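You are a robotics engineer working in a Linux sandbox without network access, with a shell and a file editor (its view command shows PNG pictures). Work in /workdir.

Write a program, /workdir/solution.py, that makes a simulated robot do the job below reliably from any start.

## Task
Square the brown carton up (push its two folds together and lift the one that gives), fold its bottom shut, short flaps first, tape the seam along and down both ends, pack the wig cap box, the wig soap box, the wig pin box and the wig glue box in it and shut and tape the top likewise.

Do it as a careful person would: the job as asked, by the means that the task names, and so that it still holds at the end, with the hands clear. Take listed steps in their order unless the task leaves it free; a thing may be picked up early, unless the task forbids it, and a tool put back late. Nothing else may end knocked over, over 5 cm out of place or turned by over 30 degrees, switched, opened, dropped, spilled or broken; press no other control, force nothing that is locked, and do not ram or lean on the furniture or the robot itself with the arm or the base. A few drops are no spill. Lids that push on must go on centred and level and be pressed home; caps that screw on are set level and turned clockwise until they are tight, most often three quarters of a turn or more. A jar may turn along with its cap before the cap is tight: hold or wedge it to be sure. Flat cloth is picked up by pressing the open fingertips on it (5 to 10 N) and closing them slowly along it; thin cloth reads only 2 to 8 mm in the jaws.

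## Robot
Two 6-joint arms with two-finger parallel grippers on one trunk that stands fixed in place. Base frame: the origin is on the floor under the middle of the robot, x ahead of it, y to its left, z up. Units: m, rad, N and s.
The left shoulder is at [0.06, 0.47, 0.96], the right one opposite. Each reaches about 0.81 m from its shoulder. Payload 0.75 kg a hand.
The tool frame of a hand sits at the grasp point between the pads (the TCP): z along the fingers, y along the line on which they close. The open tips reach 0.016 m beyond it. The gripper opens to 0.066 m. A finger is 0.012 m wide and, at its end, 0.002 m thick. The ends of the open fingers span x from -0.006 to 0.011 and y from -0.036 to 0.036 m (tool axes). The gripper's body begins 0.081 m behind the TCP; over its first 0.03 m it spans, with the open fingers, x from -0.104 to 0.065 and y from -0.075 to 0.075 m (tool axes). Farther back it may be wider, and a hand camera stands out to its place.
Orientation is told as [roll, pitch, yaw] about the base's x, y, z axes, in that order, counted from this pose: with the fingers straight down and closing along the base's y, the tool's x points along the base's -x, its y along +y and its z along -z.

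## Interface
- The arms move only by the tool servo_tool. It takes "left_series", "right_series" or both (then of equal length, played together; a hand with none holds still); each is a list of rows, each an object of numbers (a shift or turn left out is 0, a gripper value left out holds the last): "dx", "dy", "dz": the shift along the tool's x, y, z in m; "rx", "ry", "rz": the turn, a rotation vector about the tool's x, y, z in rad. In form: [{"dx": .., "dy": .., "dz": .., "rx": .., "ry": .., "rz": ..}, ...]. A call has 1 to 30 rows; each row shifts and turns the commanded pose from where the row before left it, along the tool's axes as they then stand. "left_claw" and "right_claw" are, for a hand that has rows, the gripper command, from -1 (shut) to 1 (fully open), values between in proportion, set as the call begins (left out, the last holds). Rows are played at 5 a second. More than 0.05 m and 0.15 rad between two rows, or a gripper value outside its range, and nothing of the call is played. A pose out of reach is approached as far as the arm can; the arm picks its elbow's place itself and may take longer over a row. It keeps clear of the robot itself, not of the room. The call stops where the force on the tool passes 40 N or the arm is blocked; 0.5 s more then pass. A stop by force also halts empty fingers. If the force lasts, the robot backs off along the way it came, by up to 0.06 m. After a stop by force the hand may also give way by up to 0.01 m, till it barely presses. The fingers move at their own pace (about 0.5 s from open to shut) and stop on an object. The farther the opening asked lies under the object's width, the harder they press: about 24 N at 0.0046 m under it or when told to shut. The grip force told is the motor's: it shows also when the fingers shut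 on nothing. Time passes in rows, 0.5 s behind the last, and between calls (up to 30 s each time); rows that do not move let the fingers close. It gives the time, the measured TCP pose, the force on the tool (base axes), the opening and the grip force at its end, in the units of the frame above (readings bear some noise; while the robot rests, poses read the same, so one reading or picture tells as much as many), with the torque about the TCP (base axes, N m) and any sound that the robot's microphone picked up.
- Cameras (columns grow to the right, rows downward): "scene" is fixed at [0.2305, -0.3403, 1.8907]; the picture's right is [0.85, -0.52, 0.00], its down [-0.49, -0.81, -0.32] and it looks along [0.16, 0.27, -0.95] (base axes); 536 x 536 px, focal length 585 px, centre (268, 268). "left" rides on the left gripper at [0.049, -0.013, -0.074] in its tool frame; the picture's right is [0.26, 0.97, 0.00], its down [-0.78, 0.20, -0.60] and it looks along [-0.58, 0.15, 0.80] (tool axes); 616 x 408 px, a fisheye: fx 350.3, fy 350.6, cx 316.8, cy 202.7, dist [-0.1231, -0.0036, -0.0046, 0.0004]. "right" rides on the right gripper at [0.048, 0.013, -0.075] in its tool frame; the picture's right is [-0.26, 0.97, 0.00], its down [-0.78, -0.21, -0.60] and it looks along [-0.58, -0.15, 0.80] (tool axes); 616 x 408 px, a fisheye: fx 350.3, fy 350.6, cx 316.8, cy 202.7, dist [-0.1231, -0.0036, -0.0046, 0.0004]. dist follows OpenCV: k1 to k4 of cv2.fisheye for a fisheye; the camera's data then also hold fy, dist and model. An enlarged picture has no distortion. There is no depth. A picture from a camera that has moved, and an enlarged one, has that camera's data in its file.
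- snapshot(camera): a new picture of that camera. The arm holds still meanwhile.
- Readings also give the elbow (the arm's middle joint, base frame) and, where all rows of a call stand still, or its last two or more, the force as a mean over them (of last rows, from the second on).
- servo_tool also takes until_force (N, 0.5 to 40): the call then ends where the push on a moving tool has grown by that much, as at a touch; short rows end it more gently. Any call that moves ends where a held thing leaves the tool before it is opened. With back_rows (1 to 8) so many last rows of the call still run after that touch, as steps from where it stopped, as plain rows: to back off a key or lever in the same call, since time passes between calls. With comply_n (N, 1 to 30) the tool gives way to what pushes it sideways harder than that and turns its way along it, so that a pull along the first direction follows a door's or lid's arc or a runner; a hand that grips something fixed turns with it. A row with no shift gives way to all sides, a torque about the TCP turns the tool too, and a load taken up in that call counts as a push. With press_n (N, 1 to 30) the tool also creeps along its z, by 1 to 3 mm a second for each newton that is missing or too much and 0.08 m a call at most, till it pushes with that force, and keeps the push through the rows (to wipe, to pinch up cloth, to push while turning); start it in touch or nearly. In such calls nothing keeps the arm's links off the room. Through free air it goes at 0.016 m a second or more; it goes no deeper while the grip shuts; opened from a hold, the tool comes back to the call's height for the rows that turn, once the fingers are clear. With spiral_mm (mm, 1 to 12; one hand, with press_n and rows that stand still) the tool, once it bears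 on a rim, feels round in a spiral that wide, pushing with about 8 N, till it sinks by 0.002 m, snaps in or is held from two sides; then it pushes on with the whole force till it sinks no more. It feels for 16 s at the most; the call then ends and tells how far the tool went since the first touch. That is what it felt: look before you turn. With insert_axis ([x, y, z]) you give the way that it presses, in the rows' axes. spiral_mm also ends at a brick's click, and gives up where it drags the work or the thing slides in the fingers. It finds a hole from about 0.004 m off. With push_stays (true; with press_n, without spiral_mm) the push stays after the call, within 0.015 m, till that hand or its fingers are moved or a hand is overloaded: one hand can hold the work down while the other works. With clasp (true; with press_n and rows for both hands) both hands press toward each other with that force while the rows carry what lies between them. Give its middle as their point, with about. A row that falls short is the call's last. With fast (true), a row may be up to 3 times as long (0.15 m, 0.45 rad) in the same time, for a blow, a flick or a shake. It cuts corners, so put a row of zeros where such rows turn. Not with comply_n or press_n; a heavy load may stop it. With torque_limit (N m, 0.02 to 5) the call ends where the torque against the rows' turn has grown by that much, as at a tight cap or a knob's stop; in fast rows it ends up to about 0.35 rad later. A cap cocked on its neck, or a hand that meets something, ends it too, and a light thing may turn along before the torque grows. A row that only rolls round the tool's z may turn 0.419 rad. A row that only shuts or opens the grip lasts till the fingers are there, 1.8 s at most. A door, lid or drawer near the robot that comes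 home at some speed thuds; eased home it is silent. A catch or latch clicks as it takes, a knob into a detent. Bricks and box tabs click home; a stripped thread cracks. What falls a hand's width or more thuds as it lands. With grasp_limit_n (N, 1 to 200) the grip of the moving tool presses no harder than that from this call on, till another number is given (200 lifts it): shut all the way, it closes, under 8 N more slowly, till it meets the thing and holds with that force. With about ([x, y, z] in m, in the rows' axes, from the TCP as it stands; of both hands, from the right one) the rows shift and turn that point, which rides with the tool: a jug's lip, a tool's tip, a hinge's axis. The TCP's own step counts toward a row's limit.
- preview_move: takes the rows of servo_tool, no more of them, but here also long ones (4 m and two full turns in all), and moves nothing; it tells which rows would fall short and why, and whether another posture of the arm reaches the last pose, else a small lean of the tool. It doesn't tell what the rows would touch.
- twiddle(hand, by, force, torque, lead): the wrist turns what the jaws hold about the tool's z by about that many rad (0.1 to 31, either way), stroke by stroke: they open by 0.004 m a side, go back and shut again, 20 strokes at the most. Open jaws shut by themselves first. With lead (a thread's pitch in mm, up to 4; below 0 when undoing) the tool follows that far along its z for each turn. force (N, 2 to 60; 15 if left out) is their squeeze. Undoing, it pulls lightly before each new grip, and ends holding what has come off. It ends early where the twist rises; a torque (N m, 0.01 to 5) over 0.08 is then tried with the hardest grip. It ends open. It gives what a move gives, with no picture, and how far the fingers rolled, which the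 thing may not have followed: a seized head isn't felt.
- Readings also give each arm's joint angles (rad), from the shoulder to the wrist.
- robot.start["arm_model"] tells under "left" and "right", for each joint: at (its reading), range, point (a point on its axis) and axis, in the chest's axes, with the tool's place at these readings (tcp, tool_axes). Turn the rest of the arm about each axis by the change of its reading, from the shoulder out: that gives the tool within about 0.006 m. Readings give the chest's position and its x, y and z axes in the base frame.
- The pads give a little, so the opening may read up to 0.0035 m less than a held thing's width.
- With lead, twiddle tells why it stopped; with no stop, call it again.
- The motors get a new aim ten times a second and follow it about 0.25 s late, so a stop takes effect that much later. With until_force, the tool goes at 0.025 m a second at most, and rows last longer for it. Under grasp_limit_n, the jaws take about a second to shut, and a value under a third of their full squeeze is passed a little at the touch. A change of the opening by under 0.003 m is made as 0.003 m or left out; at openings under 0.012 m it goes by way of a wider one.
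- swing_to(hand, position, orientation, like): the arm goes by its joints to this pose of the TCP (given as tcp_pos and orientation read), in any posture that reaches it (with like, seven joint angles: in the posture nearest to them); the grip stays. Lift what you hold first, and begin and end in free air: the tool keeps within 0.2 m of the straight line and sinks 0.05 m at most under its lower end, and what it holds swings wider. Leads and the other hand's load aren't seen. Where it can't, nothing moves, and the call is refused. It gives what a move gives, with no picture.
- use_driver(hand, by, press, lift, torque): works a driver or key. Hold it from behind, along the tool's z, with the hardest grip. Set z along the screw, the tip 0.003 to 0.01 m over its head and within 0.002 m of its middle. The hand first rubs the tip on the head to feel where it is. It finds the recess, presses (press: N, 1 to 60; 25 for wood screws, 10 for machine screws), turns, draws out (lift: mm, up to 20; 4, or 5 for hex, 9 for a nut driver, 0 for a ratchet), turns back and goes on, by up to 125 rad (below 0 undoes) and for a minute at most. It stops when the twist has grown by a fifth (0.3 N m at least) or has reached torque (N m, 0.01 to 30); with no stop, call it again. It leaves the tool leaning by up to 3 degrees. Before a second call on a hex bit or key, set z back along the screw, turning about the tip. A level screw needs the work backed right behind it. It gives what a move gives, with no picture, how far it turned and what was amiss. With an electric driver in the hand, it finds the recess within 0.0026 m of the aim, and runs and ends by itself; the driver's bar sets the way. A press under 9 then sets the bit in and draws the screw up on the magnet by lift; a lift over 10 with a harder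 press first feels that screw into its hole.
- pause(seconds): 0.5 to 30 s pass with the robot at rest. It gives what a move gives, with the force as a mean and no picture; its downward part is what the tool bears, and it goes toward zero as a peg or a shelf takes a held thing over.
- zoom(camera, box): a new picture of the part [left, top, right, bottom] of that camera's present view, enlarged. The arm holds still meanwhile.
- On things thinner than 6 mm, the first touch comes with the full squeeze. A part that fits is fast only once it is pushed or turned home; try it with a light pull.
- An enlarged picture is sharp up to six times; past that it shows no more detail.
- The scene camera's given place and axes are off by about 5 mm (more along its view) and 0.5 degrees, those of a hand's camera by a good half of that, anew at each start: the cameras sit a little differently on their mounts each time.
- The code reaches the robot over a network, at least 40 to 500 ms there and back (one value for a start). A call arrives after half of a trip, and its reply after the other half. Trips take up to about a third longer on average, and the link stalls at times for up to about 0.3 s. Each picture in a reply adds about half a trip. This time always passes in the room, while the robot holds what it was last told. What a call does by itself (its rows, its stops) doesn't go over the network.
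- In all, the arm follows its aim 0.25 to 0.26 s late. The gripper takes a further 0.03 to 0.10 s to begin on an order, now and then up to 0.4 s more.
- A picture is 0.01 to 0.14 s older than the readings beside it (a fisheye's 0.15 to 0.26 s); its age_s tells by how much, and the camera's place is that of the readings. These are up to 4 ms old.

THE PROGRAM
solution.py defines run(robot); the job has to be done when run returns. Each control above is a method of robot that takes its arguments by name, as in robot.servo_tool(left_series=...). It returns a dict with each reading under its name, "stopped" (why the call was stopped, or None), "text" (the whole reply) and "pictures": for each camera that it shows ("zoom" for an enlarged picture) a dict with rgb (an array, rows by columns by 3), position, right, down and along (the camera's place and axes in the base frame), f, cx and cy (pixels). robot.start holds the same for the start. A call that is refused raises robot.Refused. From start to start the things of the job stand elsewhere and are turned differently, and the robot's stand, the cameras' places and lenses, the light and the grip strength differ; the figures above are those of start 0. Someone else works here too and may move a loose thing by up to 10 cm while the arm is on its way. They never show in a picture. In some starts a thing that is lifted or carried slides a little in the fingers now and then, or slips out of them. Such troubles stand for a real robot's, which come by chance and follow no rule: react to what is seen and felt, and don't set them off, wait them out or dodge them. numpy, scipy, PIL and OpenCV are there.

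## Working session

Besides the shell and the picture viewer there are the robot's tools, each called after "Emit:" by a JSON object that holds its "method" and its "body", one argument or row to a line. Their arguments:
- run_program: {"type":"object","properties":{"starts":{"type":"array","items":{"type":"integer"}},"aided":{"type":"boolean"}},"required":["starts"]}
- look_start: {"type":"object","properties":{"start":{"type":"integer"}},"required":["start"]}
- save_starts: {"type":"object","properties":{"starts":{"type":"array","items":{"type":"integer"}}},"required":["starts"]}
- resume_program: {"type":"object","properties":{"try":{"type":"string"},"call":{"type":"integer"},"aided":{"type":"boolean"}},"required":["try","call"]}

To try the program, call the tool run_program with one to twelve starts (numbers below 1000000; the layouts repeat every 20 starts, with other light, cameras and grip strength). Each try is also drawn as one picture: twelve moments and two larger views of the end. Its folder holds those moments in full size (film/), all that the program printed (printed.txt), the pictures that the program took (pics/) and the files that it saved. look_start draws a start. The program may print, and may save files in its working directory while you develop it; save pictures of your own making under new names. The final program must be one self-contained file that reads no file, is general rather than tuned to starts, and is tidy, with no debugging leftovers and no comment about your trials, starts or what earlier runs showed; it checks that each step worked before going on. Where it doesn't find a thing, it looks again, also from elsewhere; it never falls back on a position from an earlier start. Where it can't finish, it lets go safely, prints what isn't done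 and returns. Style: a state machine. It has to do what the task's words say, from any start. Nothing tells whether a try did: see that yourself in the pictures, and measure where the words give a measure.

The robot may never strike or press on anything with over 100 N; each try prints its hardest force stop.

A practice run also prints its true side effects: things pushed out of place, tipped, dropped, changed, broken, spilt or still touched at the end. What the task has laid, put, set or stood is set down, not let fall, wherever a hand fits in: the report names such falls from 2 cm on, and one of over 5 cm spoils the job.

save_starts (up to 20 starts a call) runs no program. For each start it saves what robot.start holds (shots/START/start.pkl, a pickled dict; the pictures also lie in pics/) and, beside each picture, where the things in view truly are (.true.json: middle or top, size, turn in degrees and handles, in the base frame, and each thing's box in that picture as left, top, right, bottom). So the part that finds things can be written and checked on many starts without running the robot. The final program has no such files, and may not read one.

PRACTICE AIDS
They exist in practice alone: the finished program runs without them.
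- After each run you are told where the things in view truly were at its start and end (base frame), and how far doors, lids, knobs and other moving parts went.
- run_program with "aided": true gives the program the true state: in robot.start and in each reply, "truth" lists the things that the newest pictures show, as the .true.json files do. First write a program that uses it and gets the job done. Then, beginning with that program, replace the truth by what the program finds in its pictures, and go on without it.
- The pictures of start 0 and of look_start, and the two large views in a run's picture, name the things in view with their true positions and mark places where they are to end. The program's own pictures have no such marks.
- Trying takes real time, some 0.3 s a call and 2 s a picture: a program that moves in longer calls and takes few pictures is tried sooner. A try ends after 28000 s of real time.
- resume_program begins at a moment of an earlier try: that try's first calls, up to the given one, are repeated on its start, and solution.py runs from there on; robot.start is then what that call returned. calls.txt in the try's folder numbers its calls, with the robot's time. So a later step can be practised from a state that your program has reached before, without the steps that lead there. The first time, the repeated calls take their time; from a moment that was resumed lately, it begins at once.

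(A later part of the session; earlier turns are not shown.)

Emit:
{"method": "run_program", "body": {
  "starts": [9,3,6,0,2,13],
  "aided": true
}}

```text
start 9: the program ran to its end; ended at 1059 s after 404 calls; force stops 1, the hardest at 41 N; side effects: carton is still touched; picture: runs/095_start9/film.png
truly, at the start (base frame, m): brown carton middle [0.4, 0.165, 0.742], turned -90.0 degrees; wig cap box middle [0.278, -0.202, 0.761], turned -97.0 degrees; brown carton inside top [0.355, 0.165, 0.818], turned -90.0 degrees; wig soap box middle [0.364, -0.209, 0.76], turned -95.0 degrees; wig pin box middle [0.446, -0.216, 0.758], turned -94.0 degrees; wig glue box middle [0.517, -0.222, 0.759], turned -92.0 degrees; brown carton left bottom flap middle [0.315, 0.2, 0.748], turned to 0.0 degrees (shut 90.0, open 0.0); brown carton front bottom flap middle [0.311, 0.165, 0.742], turned to 0.0 degrees (shut 90.0, open 0.0); brown carton left wall middle [0.4, 0.2, 0.748], turned to 2.0 degrees (shut 90.0, open 0.0); brown carton back bottom flap middle [0.311, 0.015, 0.751], turned to 0.0 degrees (shut 90.0, open 0.0); order tray middle [0.398, -0.212, 0.745], turned -95.0 degrees; brown carton back wall middle [0.4, 0.015, 0.751], turned to 178.0 degrees (shut 90.0, open 0.0); brown carton left top flap middle [0.485, 0.2, 0.748], turned to 0.0 degrees (shut 90.0, open 0.0); brown carton front top flap middle [0.489, 0.165, 0.742], turned to 0.0 degrees (shut 90.0, open 0.0); brown carton back top flap middle [0.489, 0.015, 0.751], turned to 0.0 degrees (shut 90.0, open 0.0); red tape gun middle [0.401, 0.418, 0.773], turned -4.0 degrees
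truly, at the end (base frame, m): brown carton middle [0.274, 0.254, 0.818], turned -142.0 degrees; wig cap box middle [0.278, -0.202, 0.761], turned -97.0 degrees; brown carton inside top [0.282, 0.243, 0.906], turned -142.0 degrees; wig soap box middle [0.364, -0.209, 0.76], turned -95.0 degrees; wig pin box middle [0.446, -0.216, 0.758], turned -94.0 degrees; wig glue box middle [0.517, -0.222, 0.759], turned -92.0 degrees; brown carton back bottom flap middle [0.3, 0.217, 1.006], turned to -31.4 degrees (shut 90.0, open 0.0); brown carton back wall middle [0.331, 0.176, 0.938], turned to 90.7 degrees (shut 90.0, open 0.0); brown carton right bottom flap middle [0.224, 0.196, 0.906], turned to 95.4 degrees (shut 90.0, open 0.0); brown carton left bottom flap middle [0.341, 0.287, 0.905], turned to 95.5 degrees (shut 90.0, open 0.0); brown carton front bottom flap middle [0.242, 0.295, 0.886], turned to 32.1 degrees (shut 90.0, open 0.0); brown carton right wall middle [0.214, 0.147, 0.878], turned to 89.3 degrees (shut 90.0, open 0.0); brown carton left wall middle [0.391, 0.283, 0.878], turned to 89.3 degrees (shut 90.0, open 0.0); brown carton back top flap middle [0.373, 0.122, 0.882], turned to 0.4 degrees (shut 90.0, open 0.0)
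truly, parts that move: brown carton left bottom flap turns from 90 (shut) to 0 (open) degrees: 0 at the start, 0 to 158.1 on the way, 95.5 at the end; brown carton front bottom flap turns from 90 (shut) to 0 (open) degrees: 0 at the start, -69.6 to 63.6 on the way, 32.1 at the end; brown carton left wall turns from 90 (shut) to 0 (open) degrees: 2 at the start, 2 to 134.8 on the way, 89.3 at the end; brown carton back bottom flap turns from 90 (shut) to 0 (open) degrees: 0 at the start, -71.8 to 17.7 on the way, -31.4 at the end; brown carton back wall turns from 90 (shut) to 0 (open) degrees: 178 at the start, 45.2 to 178 on the way, 90.7 at the end; brown carton left top flap turns from 90 (shut) to 0 (open) degrees: 0 at the start, 0 to 0 on the way, -0 at the end; brown carton front top flap turns from 90 (shut) to 0 (open) degrees: 0 at the start, -1.3 to 11.2 on the way, 2 at the end; brown carton back top flap turns from 90 (shut) to 0 (open) degrees: 0 at the start, -2.4 to 6.6 on the way, 0.4 at the end
END look 0 4

start 3: the program ran to its end; ended at 944 s after 369 calls; force stops 0; side effects: carton is still touched; picture: runs/095_start3/film.png
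truly, at the start (base frame, m): brown carton middle [0.5, 0.265, 0.742], turned -90.0 degrees; wig cap box middle [0.386, -0.088, 0.761], turned -92.0 degrees; brown carton inside top [0.456, 0.265, 0.818], turned -90.0 degrees; wig soap box middle [0.472, -0.087, 0.76], turned -90.0 degrees; wig pin box middle [0.554, -0.087, 0.758], turned -89.0 degrees; wig glue box middle [0.626, -0.086, 0.759], turned -87.0 degrees; order tray middle [0.506, -0.087, 0.745], turned -90.0 degrees; brown carton right bottom flap middle [0.415, 0.08, 0.744], turned to -0.0 degrees (shut 90.0, open 0.0); brown carton left bottom flap middle [0.415, 0.3, 0.748], turned to 0.0 degrees (shut 90.0, open 0.0); brown carton back bottom flap middle [0.411, 0.115, 0.751], turned to 0.0 degrees (shut 90.0, open 0.0); brown carton front bottom flap middle [0.411, 0.265, 0.742], turned to 0.0 degrees (shut 90.0, open 0.0); brown carton left wall middle [0.5, 0.3, 0.748], turned to 2.0 degrees (shut 90.0, open 0.0); brown carton back wall middle [0.5, 0.115, 0.751], turned to 178.0 degrees (shut 90.0, open 0.0); brown carton left top flap middle [0.585, 0.3, 0.748], turned to 0.0 degrees (shut 90.0, open 0.0); brown carton back top flap middle [0.589, 0.115, 0.751], turned to 0.0 degrees (shut 90.0, open 0.0); brown carton front top flap middle [0.589, 0.265, 0.742], turned to 0.0 degrees (shut 90.0, open 0.0)
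truly, at the end (base frame, m): brown carton middle [0.275, 0.277, 0.814], turned -139.0 degrees; wig cap box middle [0.385, -0.089, 0.761], turned -92.0 degrees; brown carton inside top [0.282, 0.269, 0.902], turned -139.0 degrees; wig soap box middle [0.471, -0.088, 0.76], turned -90.0 degrees; wig pin box middle [0.553, -0.087, 0.758], turned -88.0 degrees; wig glue box middle [0.625, -0.087, 0.759], turned -87.0 degrees; brown carton back bottom flap middle [0.295, 0.244, 1.002], turned to -31.4 degrees (shut 90.0, open 0.0); brown carton back wall middle [0.331, 0.203, 0.936], turned to 92.6 degrees (shut 90.0, open 0.0); brown carton right bottom flap middle [0.225, 0.217, 0.903], turned to 93.7 degrees (shut 90.0, open 0.0); brown carton left bottom flap middle [0.336, 0.315, 0.899], turned to 97.4 degrees (shut 90.0, open 0.0); brown carton front bottom flap middle [0.24, 0.316, 0.88], turned to 34.6 degrees (shut 90.0, open 0.0); brown carton left wall middle [0.387, 0.314, 0.875], turned to 87.4 degrees (shut 90.0, open 0.0); brown carton right wall middle [0.219, 0.166, 0.875], turned to 87.4 degrees (shut 90.0, open 0.0); brown carton back top flap middle [0.378, 0.15, 0.883], turned to 1.1 degrees (shut 90.0, open 0.0); brown carton right top flap middle [0.264, 0.115, 0.824], turned to 0.0 degrees (shut 90.0, open 0.0)
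truly, parts that move: brown carton right bottom flap turns from 90 (shut) to 0 (open) degrees: -0 at the start, -0.1 to 155.4 on the way, 93.7 at the end; brown carton left bottom flap turns from 90 (shut) to 0 (open) degrees: 0 at the start, 0 to 161.9 on the way, 97.4 at the end; brown carton back bottom flap turns from 90 (shut) to 0 (open) degrees: 0 at the start, -70.8 to 16.2 on the way, -31.4 at the end; brown carton front bottom flap turns from 90 (shut) to 0 (open) degrees: 0 at the start, -71 to 77.1 on the way, 34.6 at the end; brown carton left wall turns from 90 (shut) to 0 (open) degrees: 2 at the start, 2 to 135 on the way, 87.4 at the end; brown carton back wall turns from 90 (shut) to 0 (open) degrees: 178 at the start, 45 to 178 on the way, 92.6 at the end; brown carton left top flap turns from 90 (shut) to 0 (open) degrees: 0 at the start, 0 to 0.6 on the way, 0.6 at the end; brown carton back top flap turns from 90 (shut) to 0 (open) degrees: 0 at the start, -1.5 to 1.5 on the way, 1.1 at the end
END look 0 4

start 6: the program ran to its end; ended at 973 s after 382 calls; force stops 2, the hardest at 40 N; side effects: none; picture: runs/095_start6/film.png
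truly, at the start (base frame, m): brown carton middle [0.35, 0.265, 0.742], turned -90.0 degrees; wig cap box middle [0.219, -0.114, 0.761], turned -91.0 degrees; brown carton inside top [0.306, 0.265, 0.818], turned -90.0 degrees; wig soap box middle [0.305, -0.112, 0.76], turned -89.0 degrees; wig pin box middle [0.387, -0.109, 0.758], turned -87.0 degrees; wig glue box middle [0.459, -0.107, 0.759], turned -86.0 degrees; red tape gun middle [0.362, 0.507, 0.773], turned -2.0 degrees; brown carton left wall middle [0.35, 0.3, 0.748], turned to 2.0 degrees (shut 90.0, open 0.0); brown carton left top flap middle [0.435, 0.3, 0.748], turned to 0.0 degrees (shut 90.0, open 0.0); packing tray middle [0.367, 0.507, 0.745], turned -92.0 degrees; order tray middle [0.339, -0.111, 0.745], turned -88.0 degrees; brown carton front top flap middle [0.439, 0.265, 0.742], turned to 0.0 degrees (shut 90.0, open 0.0); brown carton left bottom flap middle [0.265, 0.3, 0.748], turned to 0.0 degrees (shut 90.0, open 0.0); brown carton back wall middle [0.35, 0.115, 0.751], turned to 178.0 degrees (shut 90.0, open 0.0); brown carton right bottom flap middle [0.265, 0.08, 0.744], turned to -0.0 degrees (shut 90.0, open 0.0); brown carton front bottom flap middle [0.261, 0.265, 0.742], turned to 0.0 degrees (shut 90.0, open 0.0)
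truly, at the end (base frame, m): brown carton middle [0.353, 0.16, 0.866], turned -148.0 degrees; wig cap box middle [0.219, -0.118, 0.761], turned -92.0 degrees; brown carton inside top [0.394, 0.095, 0.911], turned -148.0 degrees; wig soap box middle [0.305, -0.117, 0.76], turned -90.0 degrees; wig pin box middle [0.387, -0.116, 0.758], turned -88.0 degrees; wig glue box middle [0.459, -0.114, 0.759], turned -87.0 degrees; brown carton front bottom flap middle [0.35, 0.166, 0.955], turned to -11.0 degrees (shut 90.0, open 0.0); brown carton back bottom flap middle [0.445, 0.008, 0.947], turned to -38.8 degrees (shut 90.0, open 0.0); brown carton right bottom flap middle [0.331, 0.055, 0.91], turned to 95.4 degrees (shut 90.0, open 0.0); brown carton right wall middle [0.298, 0.035, 0.866], turned to 89.2 degrees (shut 90.0, open 0.0); brown carton left bottom flap middle [0.456, 0.134, 0.908], turned to 97.4 degrees (shut 90.0, open 0.0); brown carton back wall middle [0.433, 0.029, 0.866], turned to 90.8 degrees (shut 90.0, open 0.0); brown carton left wall middle [0.488, 0.153, 0.866], turned to 89.2 degrees (shut 90.0, open 0.0); order tray middle [0.339, -0.117, 0.745], turned -89.0 degrees; brown carton right top flap middle [0.299, 0.036, 0.782], turned to 1.1 degrees (shut 90.0, open 0.0); brown carton front top flap middle [0.353, 0.16, 0.778], turned to 0.3 degrees (shut 90.0, open 0.0)
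truly, parts that move: brown carton left wall turns from 90 (shut) to 0 (open) degrees: 2 at the start, 2 to 133.2 on the way, 89.2 at the end; brown carton left top flap turns from 90 (shut) to 0 (open) degrees: 0 at the start, 0 to 1 on the way, 0.9 at the end; brown carton front top flap turns from 90 (shut) to 0 (open) degrees: 0 at the start, -2.6 to 7.3 on the way, 0.3 at the end; brown carton left bottom flap turns from 90 (shut) to 0 (open) degrees: 0 at the start, -1.2 to 161.5 on the way, 97.4 at the end; brown carton back wall turns from 90 (shut) to 0 (open) degrees: 178 at the start, 46.8 to 178 on the way, 90.8 at the end; brown carton right bottom flap turns from 90 (shut) to 0 (open) degrees: -0 at the start, -0 to 157.5 on the way, 95.4 at the end; brown carton front bottom flap turns from 90 (shut) to 0 (open) degrees: 0 at the start, -15 to 25.8 on the way, -11 at the end; brown carton back top flap turns from 90 (shut) to 0 (open) degrees: 0 at the start, -1.3 to 5.7 on the way, 0.6 at the end
Stopped before 'short_flaps' (last trouble: a move was stopped: stopped in row 3 (left hand): the force on the tool passed its limit at 40 N (the readings are from after the stop); the commanded pose is now the measured one). Not done: shutting and taping the bottom, packing the wig cap box, packing the wig soap box, packing the wig pin box, packing the wig glue box, shutting and taping the top.
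END short_flaps 0 4

start 0: the program ran to its end; ended at 927 s after 413 calls; force stops 1, the hardest at 40 N; side effects: none; picture: runs/095_start0/film.png
truly, at the start (base frame, m): wig cap box middle [0.391, -0.276, 0.761], turned -79.0 degrees; brown carton inside top [0.455, 0.165, 0.818], turned -90.0 degrees; wig soap box middle [0.475, -0.256, 0.76], turned -78.0 degrees; wig pin box middle [0.555, -0.238, 0.758], turned -76.0 degrees; wig glue box middle [0.625, -0.222, 0.759], turned -75.0 degrees; brown carton front bottom flap middle [0.411, 0.165, 0.742], turned to 0.0 degrees (shut 90.0, open 0.0); brown carton left bottom flap middle [0.415, 0.2, 0.748], turned to 0.0 degrees (shut 90.0, open 0.0); brown carton back bottom flap middle [0.411, 0.015, 0.751], turned to 0.0 degrees (shut 90.0, open 0.0); brown carton left wall middle [0.5, 0.2, 0.748], turned to 2.0 degrees (shut 90.0, open 0.0); brown carton back wall middle [0.5, 0.015, 0.751], turned to 178.0 degrees (shut 90.0, open 0.0); brown carton right wall middle [0.5, -0.02, 0.744], turned to 2.0 degrees (shut 90.0, open 0.0); brown carton left top flap middle [0.585, 0.2, 0.748], turned to 0.0 degrees (shut 90.0, open 0.0); brown carton front top flap middle [0.589, 0.165, 0.742], turned to 0.0 degrees (shut 90.0, open 0.0); brown carton back top flap middle [0.589, 0.015, 0.751], turned to 0.0 degrees (shut 90.0, open 0.0); red tape gun middle [0.501, 0.411, 0.773], turned 3.0 degrees; packing tray middle [0.505, 0.411, 0.745], turned -87.0 degrees
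truly, at the end (base frame, m): brown carton middle [0.337, 0.162, 0.866], turned -141.0 degrees; wig cap box middle [0.391, -0.276, 0.761], turned -79.0 degrees; brown carton inside top [0.385, 0.102, 0.911], turned -141.0 degrees; wig soap box middle [0.475, -0.256, 0.76], turned -78.0 degrees; wig pin box middle [0.555, -0.238, 0.758], turned -76.0 degrees; wig glue box middle [0.625, -0.222, 0.759], turned -75.0 degrees; brown carton front bottom flap middle [0.346, 0.151, 0.953], turned to 21.9 degrees (shut 90.0, open 0.0); brown carton back bottom flap middle [0.452, 0.029, 0.948], turned to -35.3 degrees (shut 90.0, open 0.0); brown carton right bottom flap middle [0.329, 0.06, 0.91], turned to 94.5 degrees (shut 90.0, open 0.0); brown carton right wall middle [0.3, 0.034, 0.866], turned to 92.4 degrees (shut 90.0, open 0.0); brown carton left bottom flap middle [0.446, 0.149, 0.91], turned to 95.3 degrees (shut 90.0, open 0.0); brown carton back wall middle [0.438, 0.046, 0.866], turned to 87.6 degrees (shut 90.0, open 0.0); brown carton left wall middle [0.475, 0.174, 0.866], turned to 92.4 degrees (shut 90.0, open 0.0); brown carton right top flap middle [0.3, 0.034, 0.782], turned to -0.0 degrees (shut 90.0, open 0.0); brown carton front top flap middle [0.338, 0.161, 0.778], turned to 1.9 degrees (shut 90.0, open 0.0); brown carton back top flap middle [0.437, 0.047, 0.778], turned to 1.5 degrees (shut 90.0, open 0.0)
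truly, parts that move: brown carton front bottom flap turns from 90 (shut) to 0 (open) degrees: 0 at the start, -77 to 79.9 on the way, 21.9 at the end; brown carton left bottom flap turns from 90 (shut) to 0 (open) degrees: 0 at the start, 0 to 157.9 on the way, 95.3 at the end; brown carton back bottom flap turns from 90 (shut) to 0 (open) degrees: 0 at the start, -70.3 to 15.9 on the way, -35.3 at the end; brown carton left wall turns from 90 (shut) to 0 (open) degrees: 2 at the start, 2 to 135 on the way, 92.4 at the end; brown carton back wall turns from 90 (shut) to 0 (open) degrees: 178 at the start, 45 to 178 on the way, 87.6 at the end; brown carton right wall turns from 90 (shut) to 0 (open) degrees: 2 at the start, 2 to 135 on the way, 92.4 at the end; brown carton left top flap turns from 90 (shut) to 0 (open) degrees: 0 at the start, 0 to 1.5 on the way, 1.4 at the end; brown carton front top flap turns from 90 (shut) to 0 (open) degrees: 0 at the start, -1.2 to 6.3 on the way, 1.9 at the end
Stopped before 'spread' (last trouble: a move was stopped: stopped in row 6 (right hand): the arm was blocked (hand on something outside); the commanded pose is now the measured one). Not done: shutting and taping the bottom, packing the wig cap box, packing the wig soap box, packing the wig pin box, packing the wig glue box, shutting and taping the top.
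END spread 0 4

start 2: the program ran to its end; ended at 1171 s after 632 calls; force stops 1, the hardest at 40 N; side effects: none; picture: runs/095_start2/film.png
truly, at the start (base frame, m): brown carton middle [0.5, 0.065, 0.742], turned -90.0 degrees; wig cap box middle [0.386, -0.372, 0.761], turned -78.0 degrees; brown carton inside top [0.455, 0.065, 0.818], turned -90.0 degrees; wig soap box middle [0.47, -0.351, 0.76], turned -76.0 degrees; wig pin box middle [0.549, -0.331, 0.758], turned -75.0 degrees; wig glue box middle [0.619, -0.313, 0.759], turned -73.0 degrees; brown carton left bottom flap middle [0.415, 0.1, 0.748], turned to 0.0 degrees (shut 90.0, open 0.0); brown carton front bottom flap middle [0.411, 0.065, 0.742], turned to 0.0 degrees (shut 90.0, open 0.0); brown carton back bottom flap middle [0.411, -0.085, 0.751], turned to 0.0 degrees (shut 90.0, open 0.0); brown carton left wall middle [0.5, 0.1, 0.748], turned to 2.0 degrees (shut 90.0, open 0.0); brown carton back wall middle [0.5, -0.085, 0.751], turned to 178.0 degrees (shut 90.0, open 0.0); order tray middle [0.503, -0.343, 0.745], turned -76.0 degrees; brown carton left top flap middle [0.585, 0.1, 0.748], turned to 0.0 degrees (shut 90.0, open 0.0); brown carton front top flap middle [0.589, 0.065, 0.742], turned to 0.0 degrees (shut 90.0, open 0.0); brown carton back top flap middle [0.589, -0.085, 0.751], turned to 0.0 degrees (shut 90.0, open 0.0); red tape gun middle [0.505, 0.308, 0.773], turned -1.0 degrees
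truly, at the end (base frame, m): brown carton middle [0.357, 0.138, 0.792], turned 37.0 degrees; red tape gun middle [0.496, 0.31, 0.773], turned 1.0 degrees; packing tray middle [0.51, 0.308, 0.745], turned -91.0 degrees; brown carton left top flap middle [0.346, 0.035, 0.839], turned to 90.0 degrees (shut 90.0, open 0.0); brown carton right top flap middle [0.465, 0.122, 0.839], turned to 90.0 degrees (shut 90.0, open 0.0); brown carton right wall middle [0.494, 0.146, 0.792], turned to 87.8 degrees (shut 90.0, open 0.0); brown carton left wall middle [0.316, 0.01, 0.792], turned to 87.8 degrees (shut 90.0, open 0.0); brown carton front top flap middle [0.38, 0.107, 0.843], turned to 90.3 degrees (shut 90.0, open 0.0); brown carton back top flap middle [0.431, 0.049, 0.843], turned to 90.3 degrees (shut 90.0, open 0.0); brown carton back wall middle [0.454, 0.019, 0.792], turned to 92.2 degrees (shut 90.0, open 0.0); order tray middle [0.502, -0.343, 0.745], turned -76.0 degrees
truly, parts that move: brown carton left bottom flap turns from 90 (shut) to 0 (open) degrees: 0 at the start, 0 to 155.2 on the way, 89.7 at the end; brown carton front bottom flap turns from 90 (shut) to 0 (open) degrees: 0 at the start, -5.7 to 90.5 on the way, 90 at the end; brown carton back bottom flap turns from 90 (shut) to 0 (open) degrees: 0 at the start, -12.3 to 90.6 on the way, 90 at the end; brown carton left wall turns from 90 (shut) to 0 (open) degrees: 2 at the start, 2 to 135 on the way, 87.8 at the end; brown carton back wall turns from 90 (shut) to 0 (open) degrees: 178 at the start, 45 to 178 on the way, 92.2 at the end; brown carton left top flap turns from 90 (shut) to 0 (open) degrees: 0 at the start, 0 to 146.2 on the way, 90 at the end; brown carton front top flap turns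 from 90 (shut) to 0 (open) degrees: 0 at the start, -72.8 to 90.3 on the way, 90.3 at the end; brown carton back top flap turns from 90 (shut) to 0 (open) degrees: 0 at the start, -72.4 to 90.3 on the way, 90.3 at the end
END done 2 0

start 13: the program ran to its end; ended at 1956 s after 958 calls; force stops 1, the hardest at 42 N; side effects: none; picture: runs/095_start13/film.png
truly, at the start (base frame, m): wig cap box middle [0.25, -0.207, 0.761], turned -107.0 degrees; brown carton inside top [0.303, 0.165, 0.818], turned -90.0 degrees; wig soap box middle [0.333, -0.228, 0.76], turned -105.0 degrees; wig pin box middle [0.413, -0.249, 0.758], turned -103.0 degrees; wig glue box middle [0.482, -0.267, 0.759], turned -102.0 degrees; brown carton left wall middle [0.348, 0.2, 0.748], turned to 2.0 degrees (shut 90.0, open 0.0); brown carton left bottom flap middle [0.263, 0.2, 0.748], turned to 0.0 degrees (shut 90.0, open 0.0); brown carton front bottom flap middle [0.259, 0.165, 0.742], turned to 0.0 degrees (shut 90.0, open 0.0); brown carton back wall middle [0.348, 0.015, 0.751], turned to 178.0 degrees (shut 90.0, open 0.0); brown carton left top flap middle [0.433, 0.2, 0.748], turned to 0.0 degrees (shut 90.0, open 0.0); brown carton front top flap middle [0.437, 0.165, 0.742], turned to 0.0 degrees (shut 90.0, open 0.0); brown carton back bottom flap middle [0.259, 0.015, 0.751], turned to 0.0 degrees (shut 90.0, open 0.0); brown carton back top flap middle [0.436, 0.015, 0.751], turned to 0.0 degrees (shut 90.0, open 0.0); brown carton right wall middle [0.347, -0.02, 0.744], turned to 2.0 degrees (shut 90.0, open 0.0); brown carton right bottom flap middle [0.263, -0.02, 0.744], turned to -0.0 degrees (shut 90.0, open 0.0); brown carton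 right top flap middle [0.432, -0.02, 0.744], turned to -0.0 degrees (shut 90.0, open 0.0)
truly, at the end (base frame, m): brown carton middle [0.359, 0.168, 0.792], turned 35.0 degrees; red tape gun middle [0.329, 0.437, 0.773], turned -1.0 degrees; brown carton left top flap middle [0.343, 0.064, 0.839], turned to 90.1 degrees (shut 90.0, open 0.0); brown carton front top flap middle [0.38, 0.137, 0.843], turned to 90.3 degrees (shut 90.0, open 0.0); brown carton left wall middle [0.312, 0.042, 0.792], turned to 89.0 degrees (shut 90.0, open 0.0); brown carton back top flap middle [0.427, 0.075, 0.843], turned to 90.3 degrees (shut 90.0, open 0.0); order tray middle [0.366, -0.237, 0.745], turned -104.0 degrees; packing tray middle [0.363, 0.436, 0.745], turned -95.0 degrees; brown carton right top flap middle [0.464, 0.148, 0.839], turned to 90.0 degrees (shut 90.0, open 0.0); brown carton back wall middle [0.448, 0.044, 0.792], turned to 91.0 degrees (shut 90.0, open 0.0); brown carton right wall middle [0.495, 0.17, 0.792], turned to 89.0 degrees (shut 90.0, open 0.0); brown carton front bottom flap middle [0.38, 0.137, 0.742], turned to 90.0 degrees (shut 90.0, open 0.0)
truly, parts that move: brown carton left wall turns from 90 (shut) to 0 (open) degrees: 2 at the start, 2 to 135 on the way, 89 at the end; brown carton left bottom flap turns from 90 (shut) to 0 (open) degrees: 0 at the start, 0 to 158.3 on the way, 89.7 at the end; brown carton front bottom flap turns from 90 (shut) to 0 (open) degrees: 0 at the start, 0 to 90.7 on the way, 90 at the end; brown carton back wall turns from 90 (shut) to 0 (open) degrees: 178 at the start, 45 to 178 on the way, 91 at the end; brown carton left top flap turns from 90 (shut) to 0 (open) degrees: 0 at the start, 0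 to 145.9 on the way, 90.1 at the end; brown carton front top flap turns from 90 (shut) to 0 (open) degrees: 0 at the start, -71.6 to 90.4 on the way, 90.3 at the end; brown carton back bottom flap turns from 90 (shut) to 0 (open) degrees: 0 at the start, -6.5 to 90.5 on the way, 90 at the end; brown carton back top flap turns from 90 (shut) to 0 (open) degrees: 0 at the start, -72.9 to 90.4 on the way, 90.3 at the end
Stopped before 'tape' (last trouble: the roller has caught on something). Not done: shutting and taping the top.
END tape 1 0
```

```bash
cd /workdir; ls runs | tail -20; wc -l src/*.py
```

```text
090_start5
091_start14
091_start4
091_start9
092_start13
092_start3
092_start9
093_start0
093_start13
093_start2
093_start3
093_start6
093_start9
094_start9
095_start0
095_start13
095_start2
095_start3
095_start6
095_start9
   140 src/a_base.py
   210 src/b_arms.py
    82 src/c_carton.py
   179 src/d_plan.py
   147 src/e_eyes.py
   141 src/f_edges.py
   115 src/g_colours.py
   103 src/m_hands.py
   154 src/m_survey.py
   159 src/n_square.py
   131 src/p_flaps.py
   272 src/q_tape.py
   209 src/r_pack.py
   184 src/s_job.py
  2226 total
```

```bash
cd /workdir; cat src/p_flaps.py
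```

```text
# ---------------------------------------------------------------- turning the carton up and folding its flaps

SEAM = rad(35)
HANGING = rad(62)
BREAKING = (((0, 0.062), (18, 0.062), (35, 0.054), (35, 0.026), (35, 0.026), (35, 0.026)),
            ((0, 0.034), (0, 0.034), (0, 0.034), (0, 0.062), (18, 0.062), (35, 0.054)))


class Folder(Squarer):

    def turn_up(self, place):
        """Pinch the upper one of the near flaps, swing the lying carton under it and tip it onto its far flaps."""
        k = self.carton
        hinge, foot = np.array([0, (WIDTH + CARD) / 2, -HEIGHT / 2]), np.array([0, -WIDTH / 2 - CARD, HEIGHT / 2 + FLAP])
        turn = wrap(SEAM - k.heading())
        stood = k.on_table(rot(Z, turn) @ k.T[:3, :3] @ rot(X, np.pi / 2), place)

        def rolled(angle, lift, late=1):
            share = np.clip(angle / HANGING, 0, 1) ** late
            R = rot(Z, turn * share) @ k.T[:3, :3] @ rot(X, angle)
            edge = apply(k.T, foot) * (1 - share) + apply(stood.T, foot) * share
            return pose(edge - R @ foot + lift * Z, R)

        def grip(T, bend, slant, flip, along, depth=0.026, aside=0.0, back=0.0):
            R = rot(X, bend) @ rot(Y, -slant) @ aim(Z, flip * Y)
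            return T @ tip_pose(hinge + along * X + rot(X, bend) @ [0, aside, depth - FLAP] - back * R[:, 2], R)

        def path(pitch, late, *hold):
            open_at = k.T @ pose(rot(X, pitch) @ [0, 0, FLAP] - FLAP * Z)
            swing = [grip(rolled(s * HANGING, 0.025 * min(3 * s, 1), late), pitch + s * (rad(30) - pitch), *hold) for s in np.linspace(0, 1, 10)]
            tip = [grip(rolled(rad(a), lift), rad(bend), *hold) for a, bend, lift in ((72, 24, 0.008), (81, 15, 0.002), (90, 5, -0.002))]
            return ([grip(open_at, pitch, *hold, 0.03, 0.016, back) for back in (0.06, 0)] + swing + tip
                    + [grip(stood.T, rad(5), *hold, back=0.06)])

        keys = [(pitch, late, slant, flip, along) for pitch in rad([10, 20, 30, 38]) for late in (1, 4) for slant in rad([-45, -30, -15, 0, 15])
                for flip in (1, -1) for along in (-0.04, -0.02, 0)]
        options = [(key, ((key[0] - rad(15)) / rad(12)) ** 2 + key[1] / 4 + (key[2] / rad(45)) ** 2 + (key[4] / 0.05) ** 2, path(*key)) for key in keys]
        scene = [(k.blocks(but=[("back", "lower")]), [])] * 2
        hand = "right"
        way = choose(hand, options, hand_balls(hand, 0.05), self.fixed(), lambda key: scene, self.body[hand].joints, 0.015)
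        self.enter(way, 0.06)
        self.body.move(0.06, **{hand: way.path[1]})
        self.body.move(0.03, {hand: 0.0}, rows=4, **{hand: way.path[2]})
        self.note("pinched", self.body[hand].width)
        self.maybe += [stood.flipped(), k.on_table(rot(Z, turn / 2) @ k.T[:3, :3], place)]
        try:
            if self.body[hand].width < 0.0012:
                raise Trouble("the fingers have missed the flap")
            self.body.move(0.12, **{hand: way.path[3:-4]})
            self.check("hanging")
            self.body.move(0.08, **{hand: way.path[-4:-1]})
            self.check("down")
        finally:
            self.body.grip(**{hand: 0.03})
        self.body.move(0.08, **{hand: way.path[-1]})
        self.carton = stood.flipped()

    def fold(self, walls, stages, holds, offsets, forces, seconds):
        """Push two facing flaps through stages (angle, reach from the hinge), a hand at each, and keep them there for a while.

        A fresh crease gives way all at once, so the two are first broken in turn, the other hand bearing close to its hinge.
        """
        k = self.carton
        bent = {hand: k.flaps[FLAPS.index((wall, "upper"))] for hand, wall in walls.items()}
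        courses = {}
        for hand, breaking in zip(sorted(HANDS, key=lambda hand: -max(bent[hand], rad(15))), BREAKING):
            wide = 0.032 + 0.06 * np.sin(max(0, -bent[hand]))
            courses[hand] = np.array([(0, 0.105, wide + 0.01), (*breaking[0], wide)] + [(*stage, 0.002) for stage in breaking + stages])
        states = [k.folded([walls[hand] for hand in HANDS], rad(angles)) for angles in zip(*(courses[hand][:, 0] for hand in HANDS))]

        def plan(hand, offset, mate):
            wall = walls[hand]
            tips = [state.on_flap(wall, r, off) + k.T[:3, :3] @ offset for state, (_, r, off) in zip(states, courses[hand])]
            options = [(key, cost, [tip_pose(tip, k.T[:3, :3] @ R) for tip, R in zip(tips, axes)]) for key, cost, axes in holds(hand, courses[hand][:, 0])]
            mine, under = [(wall, "upper"), wall], [(w, "upper") for w in WALLS if wall in ("front", "back")]
            others = [arm_blocks("right", q, 0) for q in mate.q] if mate else [[]] * len(states)
            scene = [(state.blocks(but=mine + under) + blocks, [state.panels()[name] for name in mine]) for state, blocks in zip(states, others)]
            return choose(hand, options, hand_balls(hand, 0), self.fixed(), lambda key: scene, self.body[hand].joints)

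        plans = []
        for offset in offsets:
            right = plan("right", offset, None)
            plans.append((right, plan("left", offset, right), (np.linalg.norm(offset) / 0.04) ** 2))
        ways = min(plans, key=lambda plan: plan[0].cost + plan[1].cost + plan[2])[:2]
        for way in ways:
            self.enter(way, 0.0)

        def run(speed, stretch, force=None):
            push = {hand: [-force(a) * state.panels()[wall, "upper"][0][:3, 2] for state, a in zip(states[stretch], rad(courses[hand][stretch, 0]))]
                    for hand, wall in walls.items() if force}
            self.body.move(speed, push=push, **{way.hand: way.path[stretch] for way in ways})
            self.check(str(stretch))

        broken = 2 + len(BREAKING[0])
        run(0.1, slice(1, 3))
        run(0.06, slice(3, broken), lambda angle: forces[0] / np.cos(angle))
        run(0.07, slice(broken, None), lambda angle: forces[1])
        if stages[-1][0] > 120:
            self.body.settle(*HANDS, within=0.004, tries=1)
            self.check("settled")
        self.robot.pause(seconds=seconds)
        self.check("held")
        away = {hand: 0.045 * Z + 0.03 * k.panels()[wall][0][:3, 2] for hand, wall in walls.items()}
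        self.body.move(0.12, push={hand: 0 * Z for hand in HANDS},
                       **{way.hand: way.path[-2:broken - 1:-1] + [shifted(way.path[broken], away[way.hand])] for way in ways})

    def fold_short(self, deepest, seconds):
        """Push both short flaps far past level and keep them there, so that they spring back to about level."""
        def holds(hand, angles):
            return [((first, tilt, flip), ((35 - first) / 15) ** 2,
                     [rot(X, rad(tilt)) @ aim(-Z * np.cos(a) - SIDE[hand] * X * np.sin(a), flip * X)
                      for a in np.interp(angles, [0, 90, 130, 160], rad([first, 0.57 * first, 0.23 * first, -2]))])
                    for first in (35, 20) for tilt in (-36, -28, -20, -10, 0, 10, 20, 28, 36) for flip in (1, -1)]

        stages = tuple((angle, np.interp(angle, [90, 130], [0.055, 0.044])) for angle in (45, 62, 80, 100, 120, 136, deepest))
        self.fold({"left": "left", "right": "right"}, stages, holds, np.outer((-0.04, -0.02, 0, 0.02, 0.04), Y), (4.0, 3.0), seconds)
        self.carton = self.carton.folded(("left", "right"), rad(92))

    def fold_long(self):
        """Push both long flaps down flat; let go, they stand like a low roof."""
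        def holds(hand, angles):
            return [((out, along, spin), (along / 60) ** 2,
                     [rot(X, -SIDE[hand] * rad(out + extra)) @ rot(Y, rad(along)) @ DOWN @ rot(Z, rad(spin))
                      for extra in np.interp(angles, [0, 90], [15, 0])])
                    for out in (0, 12, 24, 36) for along in (-40, -20, 0, 20, 40) for spin in (0, 90, 180, 270)]

        stages = tuple((angle, 0.056) for angle in (45, 60, 75, 93))
        self.fold({"left": "back", "right": "front"}, stages, holds, np.outer((-0.04, 0), X), (5.0, 3.5), 3)
        self.carton = self.carton.folded(("front", "back"), rad(52))
```

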